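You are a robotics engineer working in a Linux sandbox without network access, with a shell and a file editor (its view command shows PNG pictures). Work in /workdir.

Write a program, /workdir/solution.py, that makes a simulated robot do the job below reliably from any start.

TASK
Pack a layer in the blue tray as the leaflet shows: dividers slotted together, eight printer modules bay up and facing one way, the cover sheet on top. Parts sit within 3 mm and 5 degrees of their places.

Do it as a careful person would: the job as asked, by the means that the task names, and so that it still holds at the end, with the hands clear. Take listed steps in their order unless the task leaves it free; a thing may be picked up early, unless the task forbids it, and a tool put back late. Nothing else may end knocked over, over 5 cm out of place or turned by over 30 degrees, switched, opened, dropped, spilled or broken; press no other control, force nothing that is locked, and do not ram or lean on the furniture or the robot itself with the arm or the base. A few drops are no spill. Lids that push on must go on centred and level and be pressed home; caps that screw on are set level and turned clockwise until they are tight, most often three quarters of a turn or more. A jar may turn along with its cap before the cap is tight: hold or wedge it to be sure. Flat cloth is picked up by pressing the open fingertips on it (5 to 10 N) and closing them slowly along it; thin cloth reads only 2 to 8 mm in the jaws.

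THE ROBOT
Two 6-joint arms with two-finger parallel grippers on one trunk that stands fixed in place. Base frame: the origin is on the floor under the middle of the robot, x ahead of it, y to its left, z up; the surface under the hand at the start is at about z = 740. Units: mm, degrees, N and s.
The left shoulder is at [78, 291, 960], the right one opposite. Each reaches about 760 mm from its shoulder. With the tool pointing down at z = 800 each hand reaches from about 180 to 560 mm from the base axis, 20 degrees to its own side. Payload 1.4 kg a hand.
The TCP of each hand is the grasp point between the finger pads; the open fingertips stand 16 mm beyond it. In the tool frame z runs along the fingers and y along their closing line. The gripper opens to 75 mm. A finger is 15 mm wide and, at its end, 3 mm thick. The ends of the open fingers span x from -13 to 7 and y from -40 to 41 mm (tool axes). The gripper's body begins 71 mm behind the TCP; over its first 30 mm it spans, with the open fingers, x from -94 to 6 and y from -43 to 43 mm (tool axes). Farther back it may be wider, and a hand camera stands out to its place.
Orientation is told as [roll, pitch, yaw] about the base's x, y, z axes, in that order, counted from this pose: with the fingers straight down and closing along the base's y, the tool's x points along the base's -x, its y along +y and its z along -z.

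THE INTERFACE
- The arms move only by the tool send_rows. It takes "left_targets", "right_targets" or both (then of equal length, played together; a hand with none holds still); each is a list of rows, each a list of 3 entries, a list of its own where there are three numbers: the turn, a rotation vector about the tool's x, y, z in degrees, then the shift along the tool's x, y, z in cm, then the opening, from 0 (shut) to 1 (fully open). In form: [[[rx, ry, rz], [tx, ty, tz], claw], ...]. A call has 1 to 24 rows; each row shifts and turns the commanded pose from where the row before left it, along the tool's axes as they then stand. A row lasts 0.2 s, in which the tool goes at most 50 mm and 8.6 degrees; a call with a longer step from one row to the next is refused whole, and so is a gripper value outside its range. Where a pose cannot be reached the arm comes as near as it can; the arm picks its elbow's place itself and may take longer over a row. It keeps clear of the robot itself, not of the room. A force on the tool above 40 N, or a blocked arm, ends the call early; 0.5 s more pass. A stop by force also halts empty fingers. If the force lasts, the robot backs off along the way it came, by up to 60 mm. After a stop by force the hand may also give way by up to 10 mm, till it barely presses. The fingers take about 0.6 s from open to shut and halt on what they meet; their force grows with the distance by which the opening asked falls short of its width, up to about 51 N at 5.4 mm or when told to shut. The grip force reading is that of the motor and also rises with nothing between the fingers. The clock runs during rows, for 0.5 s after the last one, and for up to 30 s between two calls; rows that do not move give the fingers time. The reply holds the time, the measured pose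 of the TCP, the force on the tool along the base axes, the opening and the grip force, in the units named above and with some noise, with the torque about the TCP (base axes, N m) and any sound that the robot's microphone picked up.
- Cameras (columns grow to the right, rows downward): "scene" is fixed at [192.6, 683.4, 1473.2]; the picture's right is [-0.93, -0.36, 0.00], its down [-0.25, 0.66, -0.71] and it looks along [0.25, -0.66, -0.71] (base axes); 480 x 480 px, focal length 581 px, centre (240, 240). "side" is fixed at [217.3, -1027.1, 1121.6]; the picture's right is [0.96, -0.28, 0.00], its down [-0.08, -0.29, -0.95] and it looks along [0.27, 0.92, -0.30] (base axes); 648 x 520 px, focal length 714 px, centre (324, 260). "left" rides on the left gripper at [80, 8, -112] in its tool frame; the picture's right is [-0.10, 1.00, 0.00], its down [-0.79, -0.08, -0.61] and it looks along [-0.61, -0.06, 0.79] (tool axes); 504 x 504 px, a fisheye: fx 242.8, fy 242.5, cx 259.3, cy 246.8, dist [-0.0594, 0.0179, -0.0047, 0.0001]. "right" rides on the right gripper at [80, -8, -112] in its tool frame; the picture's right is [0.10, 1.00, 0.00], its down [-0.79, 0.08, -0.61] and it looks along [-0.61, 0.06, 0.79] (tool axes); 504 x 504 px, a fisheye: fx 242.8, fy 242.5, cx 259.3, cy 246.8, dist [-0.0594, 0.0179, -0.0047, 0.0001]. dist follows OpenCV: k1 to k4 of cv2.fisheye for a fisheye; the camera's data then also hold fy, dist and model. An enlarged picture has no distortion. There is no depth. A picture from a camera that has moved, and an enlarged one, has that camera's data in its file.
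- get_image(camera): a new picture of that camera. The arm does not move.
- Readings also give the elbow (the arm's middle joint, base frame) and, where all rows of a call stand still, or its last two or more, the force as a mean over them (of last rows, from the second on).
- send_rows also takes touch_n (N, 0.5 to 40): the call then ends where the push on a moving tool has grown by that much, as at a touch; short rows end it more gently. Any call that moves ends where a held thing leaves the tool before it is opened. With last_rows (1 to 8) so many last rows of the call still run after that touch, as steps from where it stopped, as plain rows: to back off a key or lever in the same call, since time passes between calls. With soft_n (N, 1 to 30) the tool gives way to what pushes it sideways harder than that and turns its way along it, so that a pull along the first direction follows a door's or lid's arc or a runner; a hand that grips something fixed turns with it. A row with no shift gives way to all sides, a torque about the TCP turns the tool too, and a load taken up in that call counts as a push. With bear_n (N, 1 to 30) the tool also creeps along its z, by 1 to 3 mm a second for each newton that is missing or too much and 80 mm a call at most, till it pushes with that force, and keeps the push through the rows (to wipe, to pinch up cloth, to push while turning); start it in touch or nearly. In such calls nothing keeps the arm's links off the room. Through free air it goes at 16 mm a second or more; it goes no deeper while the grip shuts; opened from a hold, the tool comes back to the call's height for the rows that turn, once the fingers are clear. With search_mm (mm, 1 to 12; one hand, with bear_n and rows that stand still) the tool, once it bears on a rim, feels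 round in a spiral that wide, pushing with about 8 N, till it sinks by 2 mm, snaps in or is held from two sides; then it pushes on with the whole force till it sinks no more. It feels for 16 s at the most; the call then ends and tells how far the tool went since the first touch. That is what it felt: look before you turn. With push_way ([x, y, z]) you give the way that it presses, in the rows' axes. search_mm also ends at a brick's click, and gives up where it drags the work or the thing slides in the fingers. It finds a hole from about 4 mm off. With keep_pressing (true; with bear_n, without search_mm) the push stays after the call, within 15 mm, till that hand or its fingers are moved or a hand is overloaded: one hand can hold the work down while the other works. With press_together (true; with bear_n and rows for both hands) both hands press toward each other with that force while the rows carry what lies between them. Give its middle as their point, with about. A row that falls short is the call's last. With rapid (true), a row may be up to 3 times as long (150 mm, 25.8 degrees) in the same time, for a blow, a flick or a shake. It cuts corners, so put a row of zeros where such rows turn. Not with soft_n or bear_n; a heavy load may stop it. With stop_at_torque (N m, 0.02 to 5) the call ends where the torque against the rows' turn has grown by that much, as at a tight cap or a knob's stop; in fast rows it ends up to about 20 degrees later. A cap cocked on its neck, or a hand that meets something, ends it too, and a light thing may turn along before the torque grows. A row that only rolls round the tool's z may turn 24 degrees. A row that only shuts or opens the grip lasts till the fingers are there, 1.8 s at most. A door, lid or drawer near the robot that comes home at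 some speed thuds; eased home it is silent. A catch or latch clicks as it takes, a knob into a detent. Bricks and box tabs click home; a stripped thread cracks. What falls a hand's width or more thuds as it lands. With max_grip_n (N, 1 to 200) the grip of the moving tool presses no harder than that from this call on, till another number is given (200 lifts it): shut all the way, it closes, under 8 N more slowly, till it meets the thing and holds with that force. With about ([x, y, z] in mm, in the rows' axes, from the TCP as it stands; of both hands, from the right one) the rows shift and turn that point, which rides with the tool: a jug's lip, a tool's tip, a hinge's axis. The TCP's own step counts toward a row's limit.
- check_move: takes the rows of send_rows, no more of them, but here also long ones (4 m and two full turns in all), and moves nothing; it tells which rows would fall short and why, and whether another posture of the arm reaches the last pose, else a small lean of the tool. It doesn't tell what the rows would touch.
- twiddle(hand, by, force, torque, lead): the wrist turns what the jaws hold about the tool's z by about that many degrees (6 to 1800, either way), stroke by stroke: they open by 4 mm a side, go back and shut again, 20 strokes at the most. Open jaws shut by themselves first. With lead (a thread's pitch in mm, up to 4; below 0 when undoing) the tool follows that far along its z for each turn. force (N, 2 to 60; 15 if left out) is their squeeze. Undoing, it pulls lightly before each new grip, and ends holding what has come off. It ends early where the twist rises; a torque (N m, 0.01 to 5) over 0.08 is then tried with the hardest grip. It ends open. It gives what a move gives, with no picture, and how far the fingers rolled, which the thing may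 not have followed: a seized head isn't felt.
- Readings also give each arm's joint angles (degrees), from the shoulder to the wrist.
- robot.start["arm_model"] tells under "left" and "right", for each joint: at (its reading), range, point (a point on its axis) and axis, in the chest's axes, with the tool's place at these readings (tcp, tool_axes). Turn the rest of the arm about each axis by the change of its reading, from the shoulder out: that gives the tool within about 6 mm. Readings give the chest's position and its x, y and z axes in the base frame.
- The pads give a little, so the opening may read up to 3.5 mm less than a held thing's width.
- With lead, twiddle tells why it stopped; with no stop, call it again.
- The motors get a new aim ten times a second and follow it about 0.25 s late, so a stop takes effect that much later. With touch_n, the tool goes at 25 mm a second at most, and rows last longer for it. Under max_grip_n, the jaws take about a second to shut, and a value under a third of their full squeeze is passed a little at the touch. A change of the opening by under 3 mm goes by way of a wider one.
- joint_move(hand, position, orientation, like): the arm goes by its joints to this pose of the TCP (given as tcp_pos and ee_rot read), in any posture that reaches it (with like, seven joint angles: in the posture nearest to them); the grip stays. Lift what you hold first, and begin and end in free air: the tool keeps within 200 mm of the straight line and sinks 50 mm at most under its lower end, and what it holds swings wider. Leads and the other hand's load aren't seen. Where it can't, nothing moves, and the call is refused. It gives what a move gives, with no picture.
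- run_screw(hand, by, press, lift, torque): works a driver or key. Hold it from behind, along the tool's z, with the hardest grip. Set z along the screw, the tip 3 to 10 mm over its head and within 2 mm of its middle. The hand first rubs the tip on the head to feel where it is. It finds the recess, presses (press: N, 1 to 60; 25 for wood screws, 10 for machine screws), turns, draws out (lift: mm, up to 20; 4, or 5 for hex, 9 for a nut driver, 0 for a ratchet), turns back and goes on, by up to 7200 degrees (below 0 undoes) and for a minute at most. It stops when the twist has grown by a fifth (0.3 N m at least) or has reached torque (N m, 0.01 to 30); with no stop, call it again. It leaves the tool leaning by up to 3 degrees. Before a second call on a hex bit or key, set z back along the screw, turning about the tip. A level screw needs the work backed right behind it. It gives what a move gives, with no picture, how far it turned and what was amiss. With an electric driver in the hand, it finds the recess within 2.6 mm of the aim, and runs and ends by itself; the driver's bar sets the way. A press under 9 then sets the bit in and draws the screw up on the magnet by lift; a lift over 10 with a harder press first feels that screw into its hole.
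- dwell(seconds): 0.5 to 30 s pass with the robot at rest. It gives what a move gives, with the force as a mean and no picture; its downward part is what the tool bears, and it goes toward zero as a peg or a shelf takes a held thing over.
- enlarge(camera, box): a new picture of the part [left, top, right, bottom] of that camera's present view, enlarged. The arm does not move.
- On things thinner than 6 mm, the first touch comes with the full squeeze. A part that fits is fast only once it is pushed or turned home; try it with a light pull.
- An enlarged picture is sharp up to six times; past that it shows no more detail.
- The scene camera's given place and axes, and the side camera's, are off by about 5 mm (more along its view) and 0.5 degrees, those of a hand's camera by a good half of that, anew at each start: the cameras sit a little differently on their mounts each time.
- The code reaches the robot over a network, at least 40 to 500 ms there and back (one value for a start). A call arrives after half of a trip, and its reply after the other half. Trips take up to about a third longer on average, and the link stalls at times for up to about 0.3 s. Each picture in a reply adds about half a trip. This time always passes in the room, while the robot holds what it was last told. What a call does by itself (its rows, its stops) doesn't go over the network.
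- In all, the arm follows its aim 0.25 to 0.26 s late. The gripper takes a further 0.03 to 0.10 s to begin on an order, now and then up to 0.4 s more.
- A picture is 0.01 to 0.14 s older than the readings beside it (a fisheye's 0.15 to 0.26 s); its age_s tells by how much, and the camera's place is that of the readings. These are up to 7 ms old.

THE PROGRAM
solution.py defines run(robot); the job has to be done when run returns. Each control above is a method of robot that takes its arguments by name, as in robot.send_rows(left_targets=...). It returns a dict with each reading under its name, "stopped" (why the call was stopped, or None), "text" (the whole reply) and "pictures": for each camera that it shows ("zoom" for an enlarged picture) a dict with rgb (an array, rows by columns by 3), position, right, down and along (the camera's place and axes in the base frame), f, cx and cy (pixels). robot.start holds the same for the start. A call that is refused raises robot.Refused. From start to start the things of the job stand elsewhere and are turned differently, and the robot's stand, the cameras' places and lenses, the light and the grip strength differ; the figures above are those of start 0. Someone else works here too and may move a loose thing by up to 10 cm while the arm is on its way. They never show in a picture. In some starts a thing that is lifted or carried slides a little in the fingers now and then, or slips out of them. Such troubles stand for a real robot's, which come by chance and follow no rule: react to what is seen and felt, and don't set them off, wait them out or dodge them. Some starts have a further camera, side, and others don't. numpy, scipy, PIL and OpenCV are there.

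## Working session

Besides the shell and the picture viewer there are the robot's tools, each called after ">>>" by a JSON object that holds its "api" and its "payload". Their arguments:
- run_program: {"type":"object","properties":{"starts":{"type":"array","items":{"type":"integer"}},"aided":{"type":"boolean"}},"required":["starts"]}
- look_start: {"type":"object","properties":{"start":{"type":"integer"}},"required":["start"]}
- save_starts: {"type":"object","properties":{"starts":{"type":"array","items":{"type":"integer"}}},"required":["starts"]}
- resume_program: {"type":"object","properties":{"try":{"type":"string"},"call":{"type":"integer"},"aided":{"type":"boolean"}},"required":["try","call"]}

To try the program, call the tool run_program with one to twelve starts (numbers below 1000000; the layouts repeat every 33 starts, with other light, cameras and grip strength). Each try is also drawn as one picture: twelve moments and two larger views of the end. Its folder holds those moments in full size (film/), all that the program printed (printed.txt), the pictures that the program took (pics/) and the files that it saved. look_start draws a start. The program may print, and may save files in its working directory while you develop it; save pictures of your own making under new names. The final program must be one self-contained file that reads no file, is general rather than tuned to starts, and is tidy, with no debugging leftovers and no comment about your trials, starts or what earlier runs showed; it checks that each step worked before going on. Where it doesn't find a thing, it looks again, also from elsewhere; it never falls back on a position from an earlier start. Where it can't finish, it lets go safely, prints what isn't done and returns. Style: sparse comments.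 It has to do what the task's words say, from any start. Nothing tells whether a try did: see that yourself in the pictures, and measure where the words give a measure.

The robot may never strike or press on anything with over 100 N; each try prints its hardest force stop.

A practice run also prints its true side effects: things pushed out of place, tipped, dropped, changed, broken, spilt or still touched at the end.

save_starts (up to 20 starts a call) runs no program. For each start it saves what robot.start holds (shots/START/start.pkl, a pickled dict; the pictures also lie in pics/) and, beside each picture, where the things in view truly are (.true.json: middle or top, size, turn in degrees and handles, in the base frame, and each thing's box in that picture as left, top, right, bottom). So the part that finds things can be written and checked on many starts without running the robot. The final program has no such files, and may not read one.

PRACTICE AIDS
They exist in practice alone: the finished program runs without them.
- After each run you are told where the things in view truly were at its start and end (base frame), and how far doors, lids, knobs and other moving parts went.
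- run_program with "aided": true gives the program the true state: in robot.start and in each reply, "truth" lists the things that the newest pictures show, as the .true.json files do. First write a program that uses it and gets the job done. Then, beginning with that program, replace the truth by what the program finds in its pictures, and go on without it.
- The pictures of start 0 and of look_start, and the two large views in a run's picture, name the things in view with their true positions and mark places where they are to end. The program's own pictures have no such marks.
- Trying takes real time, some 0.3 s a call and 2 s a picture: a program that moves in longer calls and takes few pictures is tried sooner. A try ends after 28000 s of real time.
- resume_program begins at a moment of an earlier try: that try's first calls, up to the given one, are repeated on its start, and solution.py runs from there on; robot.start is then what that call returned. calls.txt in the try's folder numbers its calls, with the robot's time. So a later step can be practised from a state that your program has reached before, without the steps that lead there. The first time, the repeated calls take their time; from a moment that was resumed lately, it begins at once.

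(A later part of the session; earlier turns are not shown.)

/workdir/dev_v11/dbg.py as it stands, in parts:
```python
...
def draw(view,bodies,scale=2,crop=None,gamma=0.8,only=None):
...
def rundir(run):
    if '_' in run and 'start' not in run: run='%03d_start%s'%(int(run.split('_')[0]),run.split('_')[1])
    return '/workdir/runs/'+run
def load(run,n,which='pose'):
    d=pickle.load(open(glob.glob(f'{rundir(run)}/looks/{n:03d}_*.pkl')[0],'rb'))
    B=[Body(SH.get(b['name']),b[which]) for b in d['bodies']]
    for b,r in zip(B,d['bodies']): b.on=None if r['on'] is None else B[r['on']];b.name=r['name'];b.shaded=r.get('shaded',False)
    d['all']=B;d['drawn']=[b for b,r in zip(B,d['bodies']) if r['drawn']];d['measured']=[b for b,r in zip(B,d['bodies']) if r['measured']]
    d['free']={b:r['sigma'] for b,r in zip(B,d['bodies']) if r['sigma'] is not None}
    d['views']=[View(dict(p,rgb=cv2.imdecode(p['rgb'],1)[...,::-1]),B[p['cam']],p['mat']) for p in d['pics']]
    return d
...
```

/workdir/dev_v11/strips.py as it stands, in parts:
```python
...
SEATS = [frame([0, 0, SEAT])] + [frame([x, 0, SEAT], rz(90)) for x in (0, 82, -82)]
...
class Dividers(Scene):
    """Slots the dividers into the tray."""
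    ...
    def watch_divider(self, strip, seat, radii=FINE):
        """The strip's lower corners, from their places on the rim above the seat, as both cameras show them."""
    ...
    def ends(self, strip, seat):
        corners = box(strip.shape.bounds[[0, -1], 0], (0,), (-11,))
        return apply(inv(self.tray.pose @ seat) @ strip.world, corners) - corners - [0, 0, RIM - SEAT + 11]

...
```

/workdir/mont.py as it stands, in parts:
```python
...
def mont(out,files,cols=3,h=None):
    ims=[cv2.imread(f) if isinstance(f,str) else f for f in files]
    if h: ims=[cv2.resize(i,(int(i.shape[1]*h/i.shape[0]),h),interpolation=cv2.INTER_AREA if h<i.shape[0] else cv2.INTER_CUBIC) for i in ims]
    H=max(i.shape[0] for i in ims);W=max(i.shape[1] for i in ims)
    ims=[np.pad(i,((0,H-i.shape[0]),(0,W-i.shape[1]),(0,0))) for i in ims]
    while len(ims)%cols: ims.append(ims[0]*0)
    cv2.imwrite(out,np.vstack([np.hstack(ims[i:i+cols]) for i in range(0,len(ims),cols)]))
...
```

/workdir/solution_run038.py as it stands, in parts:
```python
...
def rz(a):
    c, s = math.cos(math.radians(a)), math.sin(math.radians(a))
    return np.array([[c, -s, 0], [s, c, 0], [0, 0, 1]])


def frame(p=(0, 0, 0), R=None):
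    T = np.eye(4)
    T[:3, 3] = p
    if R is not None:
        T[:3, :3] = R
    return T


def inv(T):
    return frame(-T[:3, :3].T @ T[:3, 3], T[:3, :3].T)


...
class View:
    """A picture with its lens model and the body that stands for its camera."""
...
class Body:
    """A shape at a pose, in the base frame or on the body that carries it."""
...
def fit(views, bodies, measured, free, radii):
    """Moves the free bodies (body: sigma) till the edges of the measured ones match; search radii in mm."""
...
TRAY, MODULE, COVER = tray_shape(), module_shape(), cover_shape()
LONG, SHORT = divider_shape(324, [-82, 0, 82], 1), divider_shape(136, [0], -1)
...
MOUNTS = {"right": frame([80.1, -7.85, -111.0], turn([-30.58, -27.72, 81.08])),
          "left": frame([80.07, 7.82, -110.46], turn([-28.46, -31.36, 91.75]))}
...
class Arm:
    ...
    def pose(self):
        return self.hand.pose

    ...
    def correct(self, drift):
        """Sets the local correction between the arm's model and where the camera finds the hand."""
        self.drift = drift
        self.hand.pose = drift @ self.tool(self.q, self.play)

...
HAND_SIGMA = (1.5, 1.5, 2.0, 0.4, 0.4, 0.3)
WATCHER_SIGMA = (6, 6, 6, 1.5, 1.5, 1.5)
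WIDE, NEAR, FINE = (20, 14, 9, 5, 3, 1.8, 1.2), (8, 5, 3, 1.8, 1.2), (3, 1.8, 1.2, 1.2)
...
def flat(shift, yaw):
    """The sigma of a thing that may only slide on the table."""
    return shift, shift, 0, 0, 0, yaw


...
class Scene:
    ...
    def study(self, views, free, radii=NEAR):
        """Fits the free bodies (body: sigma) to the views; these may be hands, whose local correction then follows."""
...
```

View /workdir/m.png

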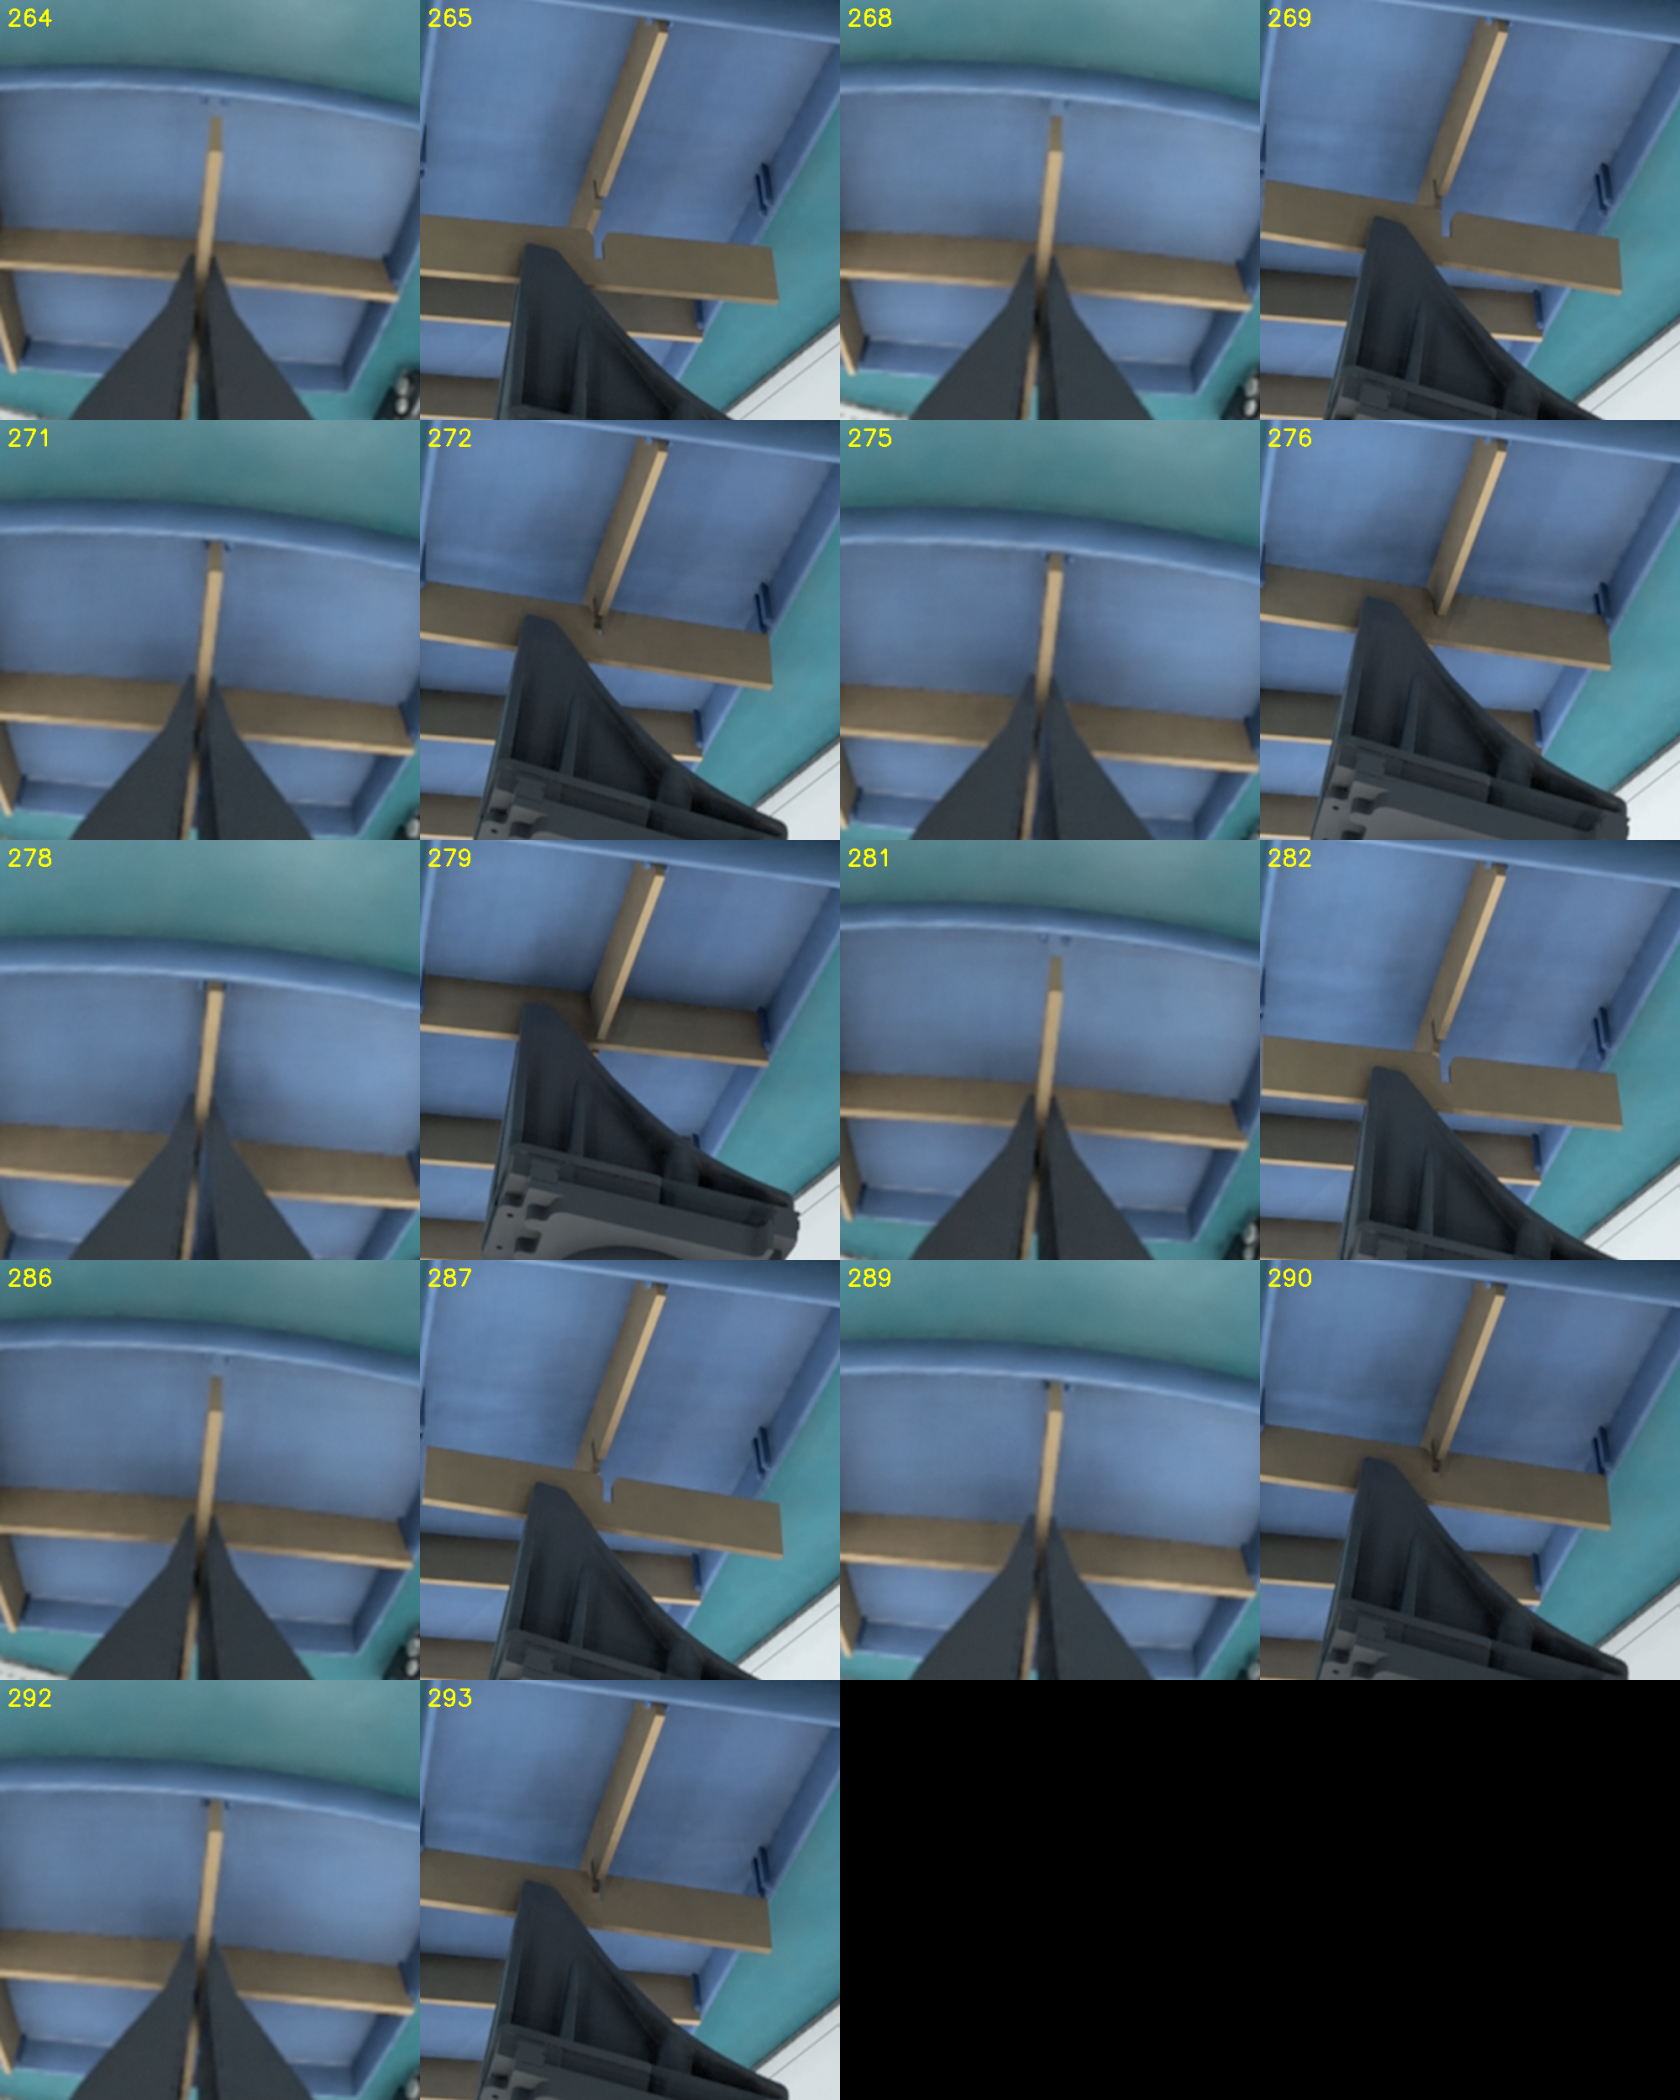

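```bash
cd /workdir; cat dev/x35.py; cat dev/vis.py; cat dev/shapes.py
```

```text
"""x35.py RUN [starts]: measures the packed modules in the last pictures before the cover"""
from dbg import *
from shapes import *
import os
run=sys.argv[1];cells=[frame([x,y-.4,20]) for y in(35,-35) for x in(123,41,-41,-123)]
SEATS = [frame([0, 0, 15])] + [frame([x, 0, 15], rz(90)) for x in (0, 82, -82)]
def pic(p):
    j=json.load(open(p[:-4]+'.json'));j['rgb']=cv2.imread(p)[...,::-1];return j
for line in open(f'/workdir/dev/end{run}.txt'):
    s,rest=line.split(':')
    if sys.argv[2:] and s not in sys.argv[2:]:continue
    V=np.array([[float(x) for x in p.split()] for p in rest.split(',')])
    P=sorted(glob.glob(f'/workdir/runs/{run}_start{s}/pics/*.png'),key=lambda p:int(os.path.basename(p).split('_')[0]))
    pairs=[(a,b) for a,b in zip(P,P[1:]) if 'zoom' in b and 'zoom' not in a];out={};ims=[]
    for a,b in pairs[::-1][:26]:
        ja,jb=pic(a),pic(b);cam=Body(None,frame(ja['position'],Rotation.from_matrix(np.array([ja['right'],ja['down'],ja['along']]).T).as_matrix()))
        va=View(ja,cam);vb=View(jb,cam,va.mat)
        tray=Body(TRAY,frame([*V[0,:2],740],rz(V[0,2]%180-180)))
        if cam.pose[2,3]>1050 or np.linalg.norm(cam.pose[:2,3]-V[0,:2])>260:continue
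        mods=[Body(MODULE,c,tray) for c in cells];D=[Body(SHORT if i else LONG,S,tray) for i,S in enumerate(SEATS)];B=[tray]+mods+D
        fit([va],B,[tray]+D,{tray:np.array([20,20,15,5,5,5.])},(20,14,9,5,3,1.8,1.2))
        if tray.score<.5:continue
        i=int(np.argmin([np.linalg.norm(vb.pixels(m.world[:3,3])-vb.size/2) for m in mods]))
        if i in out:continue
        for m in mods:m.shaded=True
        fit([va,vb],B,[tray,mods[i]]+D,{tray:np.array([3,3,3,1,1,1.]),mods[i]:np.array([3,3,.3,.5,.5,4])},(5,3,1.8,1.2))
        if mods[i].score>.7: out[i]=untwist(inv(cells[i])@mods[i].pose);ims.append(draw(vb,B,1,only=[tray,mods[i]]+D))
        if len(out)==8:break
    print(s,' '.join('%.1f'%np.linalg.norm(out[i][:2]) if i in out else ' - ' for i in range(8)),'| yaw %.1f'%max([0]+[abs(o[5]) for o in out.values()]),flush=True)
    if sys.argv[2:]:mont('m.png',ims,4,330)
from kin import *  # dev
from log import *  # dev

BLUE, DARK, TAN, WHITE, MIXED, LIT = range(1, 7)
MAT = np.array([61.0, 120.0, 133.0])


class View:
    """A picture with its lens model and the body that stands for its camera."""

    def __init__(self, pic, camera, mat=None):
        self.pic = pic  # dev
        self.camera = camera
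        self.rgb = np.asarray(pic["rgb"], np.float32)
        self.f = np.array([pic["f"], pic.get("fy", pic["f"])], float)
        self.c = np.array([pic["cx"], pic["cy"]], float) - 0.5
        self.k = np.asarray(pic["dist"], float) if "dist" in pic else None
        self.size = np.array(self.rgb.shape[1::-1])
        self.soft = cv2.GaussianBlur(self.rgb, (0, 0), 0.7)
        pixels = self.soft[::4, ::4].reshape(-1, 3)
        r, g, b = pixels.T
        on_mat = (g > 1.6 * r) & (g > 50) & (b < 1.3 * g)
        self.mat = np.median(pixels[on_mat], 0) if mat is None and on_mat.sum() > 150 else mat
        if self.mat is None:
            self.mat = MAT

    def _bend(self, t):
        return t * (1 + t ** 2 * (self.k[0] + t ** 2 * (self.k[1] + t ** 2 * (self.k[2] + t ** 2 * self.k[3]))))

    def project(self, X):
        if self.k is None:
            return self.c + self.f * X[..., :2] / np.maximum(X[..., 2:], 1e-3)
        r = np.maximum(np.hypot(X[..., 0], X[..., 1]), 1e-9)
        t = np.minimum(np.arctan2(r, X[..., 2]), 1.6)
        return self.c + self.f * X[..., :2] * (self._bend(t) / r)[..., None]

    def pixels(self, points):
        return self.project(apply(inv(self.camera.world), points))

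    def rays(self, uv):
        p = (np.asarray(uv, float) - self.c) / self.f
        r = np.maximum(np.hypot(p[..., 0], p[..., 1]), 1e-9)
        t = np.arctan(r)
        if self.k is not None:
            t = r.copy()
            for _ in range(6):
                t = np.minimum(t + r - self._bend(t), 1.6)
        return np.concatenate([p * (np.sin(t) / r)[..., None], np.cos(t)[..., None]], -1)

    def inside(self, uv, pad=2.0):
        ok = np.all((uv > pad) & (uv < self.size - 1 - pad), -1)
        if self.k is not None:
            ok &= np.hypot(uv[..., 0] - self.c[0], uv[..., 1] - self.c[1]) < 250 - pad
        return ok

    def sample(self, uv, image=None):
        image = self.soft if image is None else image
        m = uv.astype(np.float32)
        return cv2.remap(image, m[..., 0], m[..., 1], cv2.INTER_LINEAR, borderMode=cv2.BORDER_REPLICATE)


class Shape:
    """A union of convex parts, with points along their edges; masks tell which of these show in light and in shade."""

    def __init__(self, parts, spacing):
        hulls, points = [], []
        for vertices, material in parts:
            hull = ConvexHull(vertices)
            hulls.append(np.unique(hull.equations.round(5) + 0.0, axis=0))
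            for i, (tri, near) in enumerate(zip(hull.simplices, hull.neighbors)):
                for k in range(3):
                    n1, n2 = hull.equations[i, :3], hull.equations[near[k], :3]
                    a, b = hull.points[np.delete(tri, k)]
                    length = np.linalg.norm(b - a)
                    if near[k] < i or n1 @ n2 > 0.99999 or length < 0.45 * spacing:
                        continue
                    count = max(5 if material == WHITE else 1, round(length / spacing))
                    for s in (np.arange(count) + 0.5) / count:
                        points.append(np.r_[a + s * (b - a), (b - a) / length, n1, n2, material])
        self.planes = np.tile([0, 0, 0, -1.0], (len(hulls), max(map(len, hulls)), 1))
        for i, h in enumerate(hulls):
            self.planes[i, :len(h)] = h
        self.materials = np.array([m for _, m in parts])
        self.parts = [v for v, _ in parts]
        self.bounds = box(*zip(np.vstack(self.parts).min(0), np.vstack(self.parts).max(0)))
        self.radius = np.linalg.norm(self.bounds[-1] - self.bounds[0]) / 2
        self.middles = np.array([(v.min(0) + v.max(0)) / 2 for v, _ in parts])
        self.radii = np.array([np.linalg.norm(v - m, axis=1).max() for (v, _), m in zip(parts, self.middles)])
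        e = np.array(points)
        e = e[self.distance(e[:, :3]) > -0.05]
        self.point, self.tangent, self.n1, self.n2, self.material = e[:, :3], e[:, 3:6], e[:, 6:9], e[:, 9:12], e[:, 12]
        self.in_light = self.in_shade = np.ones(len(e), bool)
        self.rim = ~self.in_light

    def distance(self, X):
        """A lower bound of the distance to the shape; negative inside."""
        return (np.einsum("pfk,nk->npf", self.planes[..., :3], X) + self.planes[..., 3]).max(2).min(1)

    def cast(self, origin, dirs):
        """Range and material of the first hit along each unit ray."""
        depth, material = np.full(len(dirs), np.inf), np.zeros(len(dirs), int)
        to = self.middles - origin
        ray, part = np.nonzero((to ** 2).sum(1) - (dirs @ to.T) ** 2 < self.radii ** 2)
        if len(ray):
            slope = np.einsum("nfk,nk->nf", self.planes[part, :, :3], dirs[ray]) + 1e-12
            t = -(self.planes[..., :3] @ origin + self.planes[..., 3])[part] / slope
            enter = np.where(slope < 0, t, 0).max(1)
            hit = np.nonzero(enter < np.where(slope > 0, t, np.inf).min(1))[0]
            hit = hit[np.argsort(-enter[hit])]
            depth[ray[hit]], material[ray[hit]] = enter[hit], self.materials[part[hit]]
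        return depth, material


class Body:
    """A shape at a pose, in the base frame or on the body that carries it."""

    def __init__(self, shape, pose, on=None):
        self.shape, self.pose, self.on = shape, pose.copy(), on
        self.seen, self.shares, self.shaded = 0, np.zeros(3), False
        self.cov = np.eye(6) * 1e6

    @property
    def world(self):
        return self.pose if self.on is None else self.on.world @ self.pose

    @property
    def corners(self):
        return apply(self.world, self.shape.bounds)

    @property
    def score(self):
        """The share of its edges that matched, in the worse of its two level directions."""
        return float(self.shares[:2].min())

    def lineage(self):
        return [self] + ([] if self.on is None else self.on.lineage())

    def put_on(self, carrier):
        self.pose = self.world if carrier is None else inv(carrier.world) @ self.world
        self.on = carrier


def cast_all(placed, dirs):
    depth, material = np.full(len(dirs), np.inf), np.zeros(len(dirs), int)
    for shape, T in placed:
        middle = apply(T, shape.bounds.mean(0))
        i = np.nonzero(middle @ middle - np.maximum(dirs @ middle, 0) ** 2 < shape.radius ** 2)[0]
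        if len(i):
            d, m = shape.cast(-T[:3, :3].T @ T[:3, 3], dirs[i] @ T[:3, :3])
            nearer = d < depth[i]
            depth[i[nearer]], material[i[nearer]] = d[nearer], m[nearer]
    return depth, material


def outline(view, body, placed, limit=450):
    """Edge points of a body that show between two materials, or as a lit rim."""
    shape, T = body.shape, inv(view.camera.world) @ body.world
    look = shape.point - inv(T)[:3, 3]
    faces = -np.array([(look * n).sum(1) for n in (shape.n1, shape.n2)]) / np.linalg.norm(look, axis=1)
    (f1, f2), rim = faces > 0, shape.rim & (faces.min(0) > 0.12)
    X = apply(T, shape.point)
    uv = view.project(X)
    shows = ((f1 ^ f2) | (f1 & (shape.material == WHITE)) | rim) & (shape.in_shade if body.shaded else shape.in_light)
    i = np.nonzero(shows & view.inside(uv, 5) & (X[:, 2] > 5))[0]
    X, uv, rim = X[i], uv[i], rim[i]
    along = view.project(X + 0.1 * shape.tangent[i] @ T[:3, :3].T) - uv
    speed = np.linalg.norm(along, axis=1) + 1e-9
    normal = along[:, ::-1] * [1, -1] / speed[:, None]
    reach = np.linalg.norm(X, axis=1)
    steps = np.array([-2.2, -0.5, 0.0, 0.5, 2.2])
    depth, material = cast_all(placed, view.rays(uv[:, None] + steps[:, None] * normal[:, None]).reshape(-1, 3))
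    depth, material = depth.reshape(-1, 5), material.reshape(-1, 5)
    a, b = material[:, 1], material[:, 3]
    ok = ((a != b) ^ rim) & (a == material[:, 0]) & (b == material[:, 4]) & (np.maximum(a, b) != MIXED)
    ok &= (depth[:, 2] > reach - 1.0) & (speed > 0.02 * view.f[0] / reach)
    ok &= (a == shape.material[i]) | (b == shape.material[i])
    keep = np.nonzero(ok)[0]
    if len(keep) > limit:
        keep = keep[np.linspace(0, len(keep) - 1, limit).astype(int)]
    upward = ((view.project(X + T[:3, 2]) - uv) * normal).sum(1) > 0
    normal = normal * np.where(np.where(rim, upward, b > a), 1, -1)[:, None]
    return shape.point[i[keep]], uv[keep], normal[keep], np.where(rim, LIT, np.maximum(a, b))[keep], reach[keep]


def match_edges(view, uv, normal, kind, radius):
    """Offset along each normal of the best edge into the leading material, whether there is one, and its weight."""
    step = 0.5 if radius.max() < 8 else 1.0
    inward = round(2 / step)
    half = int(min(radius.max(), 60) / step) + 1
    offsets = np.arange(-half - 1, half + inward + 1) * step
    at = uv[:, None] + offsets[None, :, None] * normal[:, None]
    side = (normal[:, ::-1] * [1, -1])[:, None]
    rgb = sum(view.sample(at + s * side) for s in (-1.5, 0, 1.5)) * (MAT / view.mat / 3) + 1
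    r, g, b, low, high = rgb[..., 0], rgb[..., 1], rgb[..., 2], rgb.min(2), rgb.max(2)
    which = [kind[:, None] == k for k in (WHITE, TAN, DARK, LIT)]
    level = np.select(which, [low, r - b, 0.9 * low - 1.6 * high, g], 2.5 * (b - 1.11 * g))
    belongs = np.select(which[:3], [ramp(low / high, 0.6, 0.75), ramp(r / b, 0.85, 1.1), ramp(low - high, -60, -35)],
                        ramp(b / g, 1.15, 1.22))
    rise = np.gradient(level, step, axis=1) * view.inside(at, 1)
    size = 2 * half + 1
    left, mid, right = rise[:, :size], rise[:, 1:size + 1], rise[:, 2:size + 2]
    offsets = offsets[1:size + 1]
    far = np.abs(offsets) / radius[:, None]
    merit = np.minimum(mid, 30) * belongs[:, 1 + inward:]
    merit = np.where((mid >= left) & (mid > right) & (merit > 3) & (far <= 1), merit * (1 - 0.6 * far), 0)
    n, j = np.arange(len(uv)), merit.argmax(1)
    curve = np.minimum(left[n, j] - 2 * mid[n, j] + right[n, j], -1e-6)
    shift = offsets[j] + step * np.clip(0.5 * (left[n, j] - right[n, j]) / curve, -1, 1)
    return shift, merit[n, j] > 0, np.clip(mid[n, j] / 12, 0, 1)


def pixel_jacobian(view, T, points, normal):
    """Pixels of a body's points, and their change along the normals per twist of the body."""
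    X = apply(T, points)
    uv = view.project(X)
    grad = np.stack([((view.project(X + 0.01 * e) - uv) * normal).sum(1) * 100 for e in np.eye(3)], 1) @ T[:3, :3]
    return uv, np.c_[grad, np.radians(np.cross(points, grad))]


def fit(views, bodies, measured, free, radii):
    """Moves the free bodies (body: sigma) till the edges of the measured ones match; search radii in mm."""
    slot = {b: slice(6 * i, 6 * i + 6) for i, b in enumerate(free)}
    start = {b: b.pose.copy() for b in free}
    prior = np.concatenate([1 / np.maximum(sigma, 1e-4) ** 2 for sigma in free.values()])
    for radius in radii:
        found = []
        for view in views:
            to_camera = inv(view.camera.world)
            placed = [(b.shape, to_camera @ b.world) for b in bodies]
            for b in measured:
                points, uv, normal, kind, reach = outline(view, b, placed)
                if len(points):
                    span = np.maximum(radius * view.f[0] / reach, 2.0)
                    shift, ok, weight = match_edges(view, uv, normal, kind, span)
                    found.append((b, view, points, uv + shift[:, None] * normal, normal, weight * ok, span, reach))
        for step in range(3):
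            H = np.diag(prior)
            g = -prior * np.concatenate([untwist(inv(start[b]) @ b.pose) for b in free])
            tally = {b: np.zeros((2, 3)) for b in measured}
            for b, view, points, edge, normal, weight, span, reach in found:
                uv, own = pixel_jacobian(view, inv(view.camera.world) @ b.world, points, normal)
                J = np.zeros((len(points), len(prior)))
                for sign, line in ((1, b.lineage()), (-1, view.camera.lineage())):
                    for carrier in line:
                        if carrier in free:
                            J[:, slot[carrier]] += sign * own @ adjoint(inv(b.world) @ carrier.world)
                e = ((edge - uv) * normal).sum(1)
                w = weight / (np.maximum(0.45, span / (3 + 2 * step)) ** 2 + e ** 2) / 6
                H += (J.T * w) @ J
                g += J.T @ (w * e)
                owner = b.on if b.on in measured and b not in free else b
                across = (own[:, :3] @ (inv(b.world) @ owner.world)[:3, :3]) ** 2
                across /= across.sum(1, keepdims=True)
                close = (weight > 0) & (np.abs(e) < np.maximum(1.0, 0.6 * view.f[0] / reach))
                tally[owner] += [across[close].sum(0), across.sum(0)]
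            delta = np.linalg.solve(H, g)
            for b in free:
                b.pose = b.pose @ twist(delta[slot[b]])
    cov = np.linalg.inv(H)
    for b in free:
        b.cov = cov[slot[b], slot[b]]
    for b, (matched, seen) in tally.items():
        b.seen, b.shares = round(seen.sum()), (matched + 1) / (seen + 2)
from vis import *  # dev

TABLE = 740.0


def prism(axis, span, polygon):
    return np.array([np.insert(np.array(p, float), axis, s) for p in polygon for s in span])


def circle(a, b, r, n=10):
    return [(a + r * math.cos(t), b + r * math.sin(t)) for t in np.arange(n) * 2 * math.pi / n]


def tray_shape():
    """It is measured by its rim, and by its foot when the cover shades the rim."""
    section = np.array([(2.8, 0), (0.82, 0.82), (0, 2.8), (0, 20.8), (0.35, 21.65), (1.2, 22), (1.8, 22), (2.65, 21.65), (3, 20.8), (3, 0)])
    parts = [(box((-162.5, 162.5), (-68.5, 68.5), (0.5, 4)), BLUE)]
    for s in (-1, 1):
        parts.append((prism(0, (-164.5, 164.5), [(s * (71.5 - d), z) for d, z in section]), BLUE))
        parts.append((prism(1, (-70.5, 70.5), [(s * (165.5 - d), z) for d, z in section]), BLUE))
    shape = Shape(parts, 4.0)
    x, y, z = np.abs(shape.point.T)
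    shape.in_light, shape.in_shade, shape.rim = z > 20, z < 4, (np.abs(z - 20.8) < 0.1) & ((x > 165.4) | (y > 71.4))
    return shape


def finger_shape(sign):
    levels = ((16, -7.1, 0, 2.9), (-10.5, -29.8, 0.8, 6.8), (-32, -50, 2.3, 14.1), (-60, -94, 1.5, 25), (-72, -94, 1.5, 25))
    rings = [box((back, 5.3), (sign * inner, sign * (inner + thick)), (z,)) for z, back, inner, thick in levels]
    return Shape([(np.vstack(rings[i:i + 2]), DARK if i < 2 else MIXED) for i in range(4)], 1.5)


def module_shape():
    """x runs from the gears to the lever, y toward the print head, z out of the bay."""
    plate = ([(9, -16), (-14.7, -16), (-23.7, -11.3), (-29.7, -0.3), (-29.8, 10.6), (-10, 12.2), (11.5, 12.2), (11.5, -7.3)],
             [(11.5, -7.3), (26.3, -5.1), (26.5, 12.7), (23.1, 15.7), (9.1, 15.7), (6.3, 12.2)],
             [(-29.8, 10.6), (-24.8, 15.7), (-12.8, 15.7), (-10, 12.2)])
    bay = [(-28.9, 10.8), (-28.6, 0.6), (-26, -5.6), (-22.6, -10.1), (-18.3, -13), (-13.6, -14.7), (8.4, -14.9), (10.5, 10.5)]
    boxes = [((-32, 32), (8, 24.7), (-7, 10.5), DARK), ((-27.7, 27.7), (20.6, 24.5), (10, 14.6), DARK),
             ((-27.7, 27.7), (20.6, 25.5), (14.6, 14.8), WHITE), ((-27.7, 27.7), (24.5, 25.5), (10, 14.8), WHITE),
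             ((32.8, 35.7), (13.3, 21.8), (9.3, 15), WHITE), ((-35.9, -31), (-2.2, 4.9), (-1.3, 9.6), DARK),
             ((-7.5, 3), (22, 27.5), (-2.5, 7), MIXED), ((-20.5, -14), (22, 30), (0, 7), MIXED), ((13, 24), (22, 27), (-0.5, 6), MIXED),
             ((-36, -32), (-12.5, -4.7), (-2.6, 7.9), MIXED), ((32, 36), (-16.2, 8.4), (-8.4, 5.4), MIXED),
             ((-35, 31), (12, 25), (-9.5, -6), MIXED)]
    for s in (-1, 1):
        boxes += [((31 * s, 35.9 * s), (-21.8, -12.1), (3, 10.5), DARK), ((31 * s, 35.8 * s), (14.2, 23.9), (-3.2, 7.6), DARK),
                  ((28.8 * s, 30.9 * s), (11, 25.2), (11, 15), MIXED)]
    parts = [(prism(0, (31.1 * s, 32.8 * s), p), DARK) for p in plate for s in (-1, 1)] + [(prism(0, (-32, 32), bay), DARK)]
    parts += [(prism(0, (-37, -32), circle(*gear, 6)), MIXED) for gear in ((12.7, 9.9, 3.5), (19.9, 2.1, 4.8))]
    shape = Shape(parts + [(box(x, y, z), material) for x, y, z, material in boxes], 2.5)
    shape.in_shade = shape.material == WHITE
    return shape


def divider_shape(length, slots, up, gap=1.9, flare=1.6):
    """x along the strip, z up from its middle; the slots open upward or downward."""
    half = length / 2
    parts = [(box((-half, half), (-1.5, 1.5), (0, -11 * up)), TAN)]
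    for a, b in zip([None] + slots, slots + [None]):
        left = [(-half, 0), (-half, 11)] if a is None else [(a + gap, 0), (a + gap, 8), (a + gap + flare, 11)]
        right = [(half, 0), (half, 11)] if b is None else [(b - gap, 0), (b - gap, 8), (b - gap - flare, 11)]
        parts.append((prism(1, (-1.5, 1.5), [(x, z * up) for x, z in left + right]), TAN))
    return Shape(parts, 2.0)


def cover_shape(hole=14.0, apart=24.0):
    """x along the sheet, the origin in its middle."""
    parts = [(box((-170, 170), (hole * s, 76 * s), (-1.5, 1.5)), TAN) for s in (-1, 1)]
    parts += [(box(((apart + hole) * s, 170 * s), (-hole, hole), (-1.5, 1.5)), TAN) for s in (-1, 1)]
    parts.append((box((hole - apart, apart - hole), (-hole, hole), (-1.5, 1.5)), TAN))
    for x in (-apart, apart):
        rim = circle(x, 0, hole, 12)
        for a, b in zip(rim, rim[1:] + rim[:1]):
            corner = (x + math.copysign(hole, a[0] + b[0] - 2 * x), math.copysign(hole, a[1] + b[1]))
            parts.append((prism(2, (-1.5, 1.5), [a, b, corner]), TAN))
    return Shape(parts, 4.0)


TRAY, MODULE, COVER = tray_shape(), module_shape(), cover_shape()
LONG, SHORT = divider_shape(324, [-82, 0, 82], 1), divider_shape(136, [0], -1)
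RACK = Shape([(box((-60, 60), (-56, 56), (0, 5)), DARK)]
             + [(box((34 * s, 60 * s), (-56, 56), (0, 13)), DARK) for s in (-1, 1)], 4.0)
STAND = Shape([(box((-140, 141), (-405, 405), (777, 851)), MIXED)], 500.0)
FINGERS = {s: finger_shape(s) for s in (-1, 1)}
PALM = Shape([(box((-96, 8), (-50, 50), (-170, -66)), MIXED), (box((-80, -8), (-36, 36), (-300, -170)), MIXED)], 50.0)
NAMES = {id(v): k for k, v in dict(TRAY=TRAY, MODULE=MODULE, COVER=COVER, LONG=LONG, SHORT=SHORT, RACK=RACK, FM=FINGERS[-1], FP=FINGERS[1], PALM=PALM, STAND=STAND).items()}  # dev
```

```bash
cd /workdir; python - <<'E'
import cv2,numpy as np
ims=[]
for n in ('279_zoom','278_right'):
    im=cv2.imread(f'runs/038_start419/pics/{n}.png')
    if 'right' in n: im=im[40:340,110:410]
    ims.append((255*(cv2.resize(im,(900,900),interpolation=cv2.INTER_CUBIC)/255)**.7).astype(np.uint8))
cv2.imwrite('m2.png',np.hstack(ims))
E
ls runs/038_start419/pics | grep png | sort -n | awk -F_ '$1>=293&&$1<=520' | grep right | sed 's/_right.png//' | tr '\n' ' '
```

```text
295 298 302 307 310 313 316 319 323 328 331 334 338 341 344 348 351 355 358 361 364 369 373 376 379 382 385 388 391 395 400 403 406 409 412 416 421 424 427 430 433 439 443 447 450 453 456 459 463 468 471 474 477 480 483 490 493 496 499 502 505 513 516 519 
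```

View /workdir/m2.png

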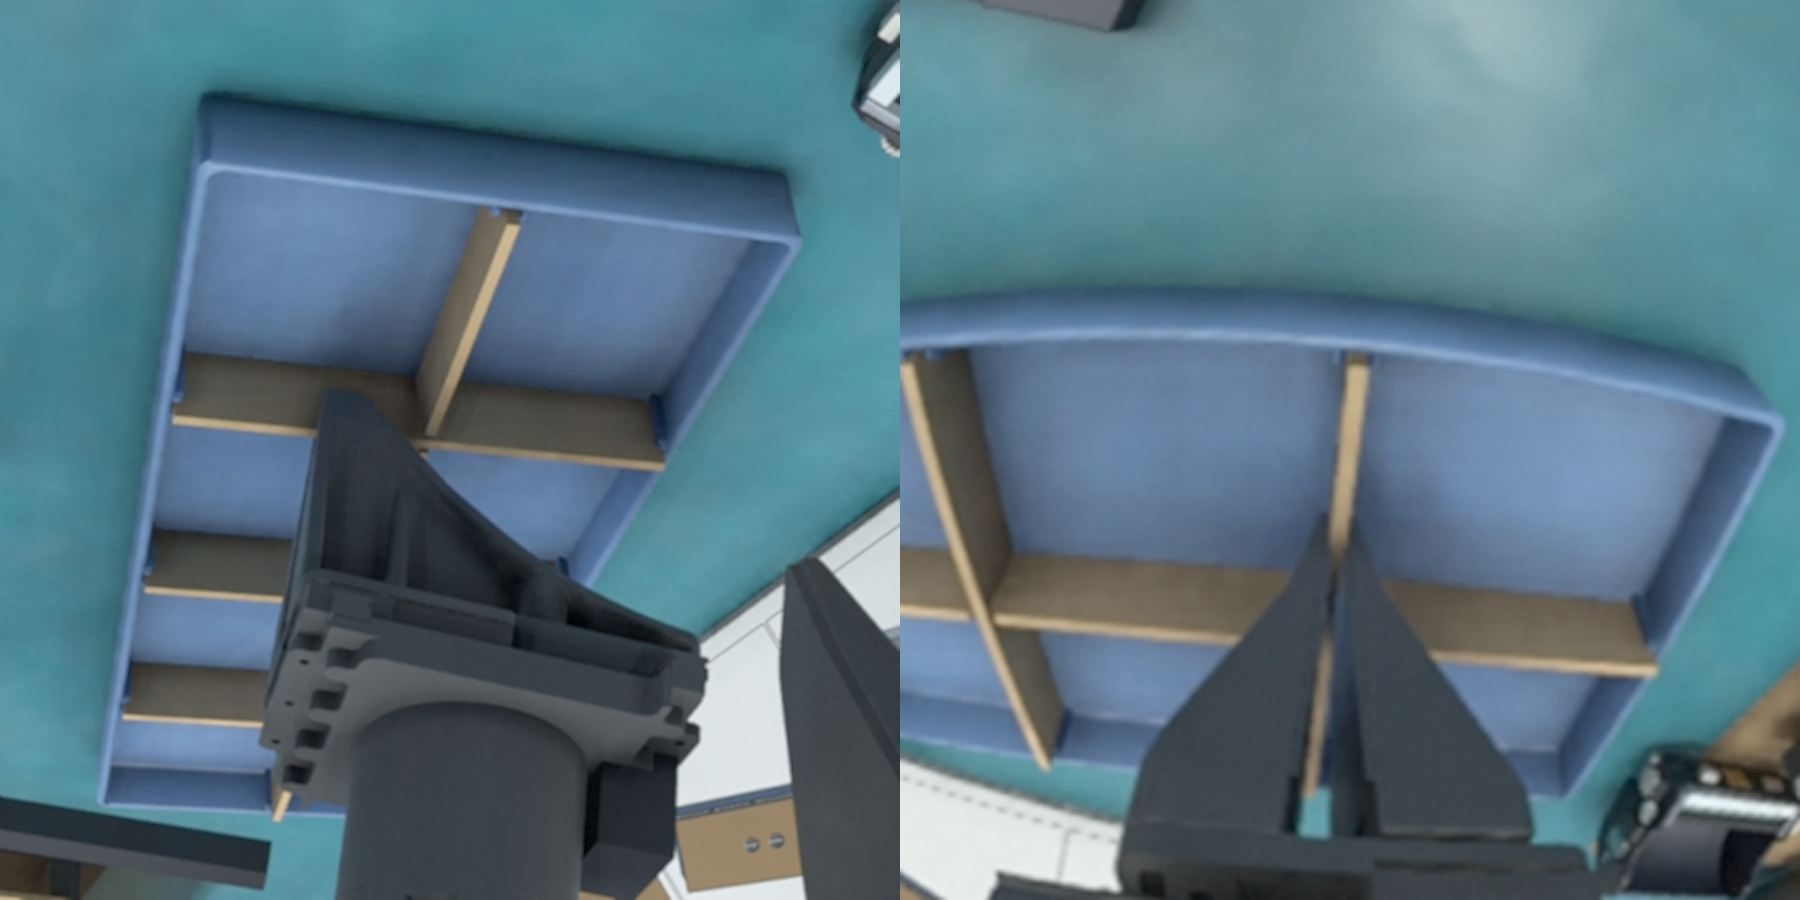

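```bash
cd /workdir; cat > dev/x40.py <<'E'
"""x40.py RUN_START seat tray_x tray_y yaw n n n: replays watch_divider on saved pictures"""
from dbg import *
import strips,eyes,arm as A
from strips import *
eyes.keep=lambda *a,**k:0
for m in (eyes,strips,A): m.note=lambda *a:None
def pic(p):
    j=json.load(open(p[:-4]+'.json'));j['rgb']=cv2.imread(p)[...,::-1];return j
def camT(j): return frame(j['position'],Rotation.from_matrix(np.array([j['right'],j['down'],j['along']]).T).as_matrix())
d=rundir(sys.argv[1]);k=int(sys.argv[2]);tx,ty,yaw=map(float,sys.argv[3:6]);ns=[int(x) for x in sys.argv[6:]]
class R: start=pickle.load(open('/workdir/shots/0/start.pkl','rb'))
J=Dividers(R());J.tray=tray=Body(TRAY,frame([tx,ty,740],rz(yaw)))
D=[Body(SHORT if i else LONG,S,tray) for i,S in enumerate(SEATS[:k])]
P=sorted(glob.glob(d+'/pics/*.png'),key=lambda p:int(p.split('/')[-1].split('_')[0]));num=lambda p:int(p.split('/')[-1].split('_')[0])
def setarm(a,j,width):
    a.width=width
    for s,f in zip((-1,1),a.fingers): f.pose=frame([0,s*width/2,0])
    a.tool=lambda q,p,T=camT(j)@inv(MOUNTS[a.side]):T;a.correct(a.drift)
for a in J.arms[::-1]:
    i=next(i for i,p in enumerate(P) if num(p) and a.side in p and 'zoom' in P[i+1]);j=pic(P[i]);setarm(a,j,75)
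    fit([View(pic(P[i+1]),a.camera,View(j,a.camera).mat)],a.fingers,a.fingers,{a.camera:np.array([3,3,3,.3,.3,.3])},(6,4,2.5,1.5,.8,.6))
jl=pic([p for p in P if 'left' in p and num(p)<ns[0]][-1]);setarm(J.left,jl,75);vl=View(jl,J.left.camera)
J.things=[tray]+D;strip=None;ims=[];seat=SEATS[k]
for n in ns:
    jr=pic(f'{d}/pics/{n:03d}_right.png');setarm(J.right,jr,2.5)
    views=[View(jr,J.right.camera),View(pic(f'{d}/pics/{n+1:03d}_zoom.png'),J.left.camera,vl.mat)]
    J.both_views=lambda b:views
    if strip is None:
        for _ in range(2):
            J.study(views[:1],{J.right.hand:(20,20,20,5,5,5),tray:flat(.1,.1)},WIDE);J.study([vl],{J.left.hand:(20,20,20,5,5,5),tray:flat(.1,.1)},(40,30)+WIDE)
        J.study(views[1:],{J.left.hand:(20,20,20,5,5,5),tray:flat(.1,.1)},WIDE)
        strip=Body(SHORT,inv(J.right.pose)@tray.pose@seat@frame([0,0,36]),J.right.hand);J.things.append(strip)
        for _ in range(2): J.study(views,{strip:(10,5,10,1,3,2),J.right.hand:HAND_SIGMA,J.left.hand:WATCHER_SIGMA,tray:flat(3,1)},WIDE)
    st=J.study
    def spy(*a): st(*a);print('    ',(J.ends(strip,seat)+[0,0,18.5]).ravel(),strip.shares,strip.seen,tray.shares)
    J.study=spy
    try: e=J.watch_divider(strip,seat,NEAR)
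    except Trouble as t: print(t)
    del J.study
    print(n,(e+[0,0,18.5]).ravel(),strip.shares)
    ims+=[draw(v,J.things+[J.right.hand]+J.right.fingers,2,only=J.things) for v in views]
mont('m.png',ims[-4:],2,800)
E
OMP_NUM_THREADS=1 python dev/x40.py 38_419 3 484 -142 -79 264 268 271 275 278
```

```text
     [-1.89  0.03 34.66 -1.89  1.1  35.23] [0.93 0.95 0.98] 217 [0.93 0.92 0.97]
264 [-1.89  0.03 34.66 -1.89  1.1  35.23] [0.93 0.95 0.98]
     [ 2.52 -0.25 20.11  2.12 -0.17 30.47] [0.98 0.96 0.99] 251 [0.94 0.9  0.97]
268 [ 2.52 -0.25 20.11  2.12 -0.17 30.47] [0.98 0.96 0.99]
     [-0.21 -0.44 12.03 -0.47 -0.11 20.44] [0.88 0.95 0.97] 224 [0.93 0.89 0.97]
271 [-0.21 -0.44 12.03 -0.47 -0.11 20.44] [0.88 0.95 0.97]
     [ 0.38 -0.44  4.77  0.17  0.02 12.39] [0.47 0.94 0.97] 220 [0.93 0.89 0.97]
     [ 0.4  -0.44  4.79  0.19 -0.01 12.38] [0.49 0.94 0.97] 220 [0.93 0.89 0.97]
     [ 0.39 -0.43  4.8   0.18  0.01 12.38] [0.47 0.94 0.97] 222 [0.93 0.89 0.97]
     [ 0.4  -0.43  4.78  0.18  0.01 12.4 ] [0.49 0.94 0.97] 221 [0.93 0.89 0.97]
     [10.8  -0.29  5.45 10.6  -0.04 12.92] [0.1  0.83 0.89] 230 [0.93 0.9  0.97]
     [10.79 -0.29  5.45 10.59 -0.08 12.86] [0.1  0.84 0.89] 230 [0.93 0.89 0.97]
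     [10.85 -0.3   5.44 10.65 -0.05 12.93] [0.1  0.83 0.89] 230 [0.93 0.9  0.97]
     [-8.68 -0.47  4.31 -8.89 -0.05 11.83] [0.09 0.78 0.88] 261 [0.93 0.88 0.97]
     [-8.77 -0.46  4.31 -8.98 -0.04 11.82] [0.09 0.78 0.88] 261 [0.94 0.88 0.97]
     [-11.85  -0.46   4.15 -12.06  -0.06  11.66] [0.07 0.76 0.86] 262 [0.93 0.88 0.97]
275 [ 0.4  -0.43  4.78  0.18  0.01 12.4 ] [0.49 0.94 0.97]
     [-0.51  0.13 -0.64 -0.51  0.4  -0.21] [0.4  0.91 0.96] 178 [0.94 0.9  0.97]
     [-0.55  0.12 -0.64 -0.56  0.44 -0.22] [0.31 0.91 0.96] 173 [0.94 0.9  0.97]
     [-0.51  0.12 -0.64 -0.51  0.42 -0.21] [0.35 0.91 0.96] 170 [0.94 0.9  0.97]
     [-0.49  0.1  -0.69 -0.49  0.43 -0.18] [0.35 0.91 0.96] 176 [0.94 0.9  0.97]
     [ 2.73  0.19 -0.63  2.73  0.43 -0.19] [0.58 0.9  0.92] 166 [0.94 0.91 0.97]
     [ 2.74  0.19 -0.62  2.74  0.42 -0.2 ] [0.58 0.9  0.92] 164 [0.94 0.91 0.97]
     [ 2.79  0.2  -0.63  2.79  0.42 -0.2 ] [0.54 0.91 0.92] 172 [0.94 0.91 0.97]
     [-10.64   0.1   -0.69 -10.64   0.42  -0.28] [0.04 0.73 0.81] 223 [0.94 0.89 0.97]
     [-10.12   0.12  -0.66 -10.13   0.41  -0.28] [0.05 0.73 0.82] 213 [0.94 0.89 0.97]
     [-11.02   0.08  -0.71 -11.02   0.43  -0.24] [0.05 0.73 0.79] 219 [0.94 0.89 0.97]
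278 [ 2.74  0.19 -0.62  2.74  0.42 -0.2 ] [0.58 0.9  0.92]
```

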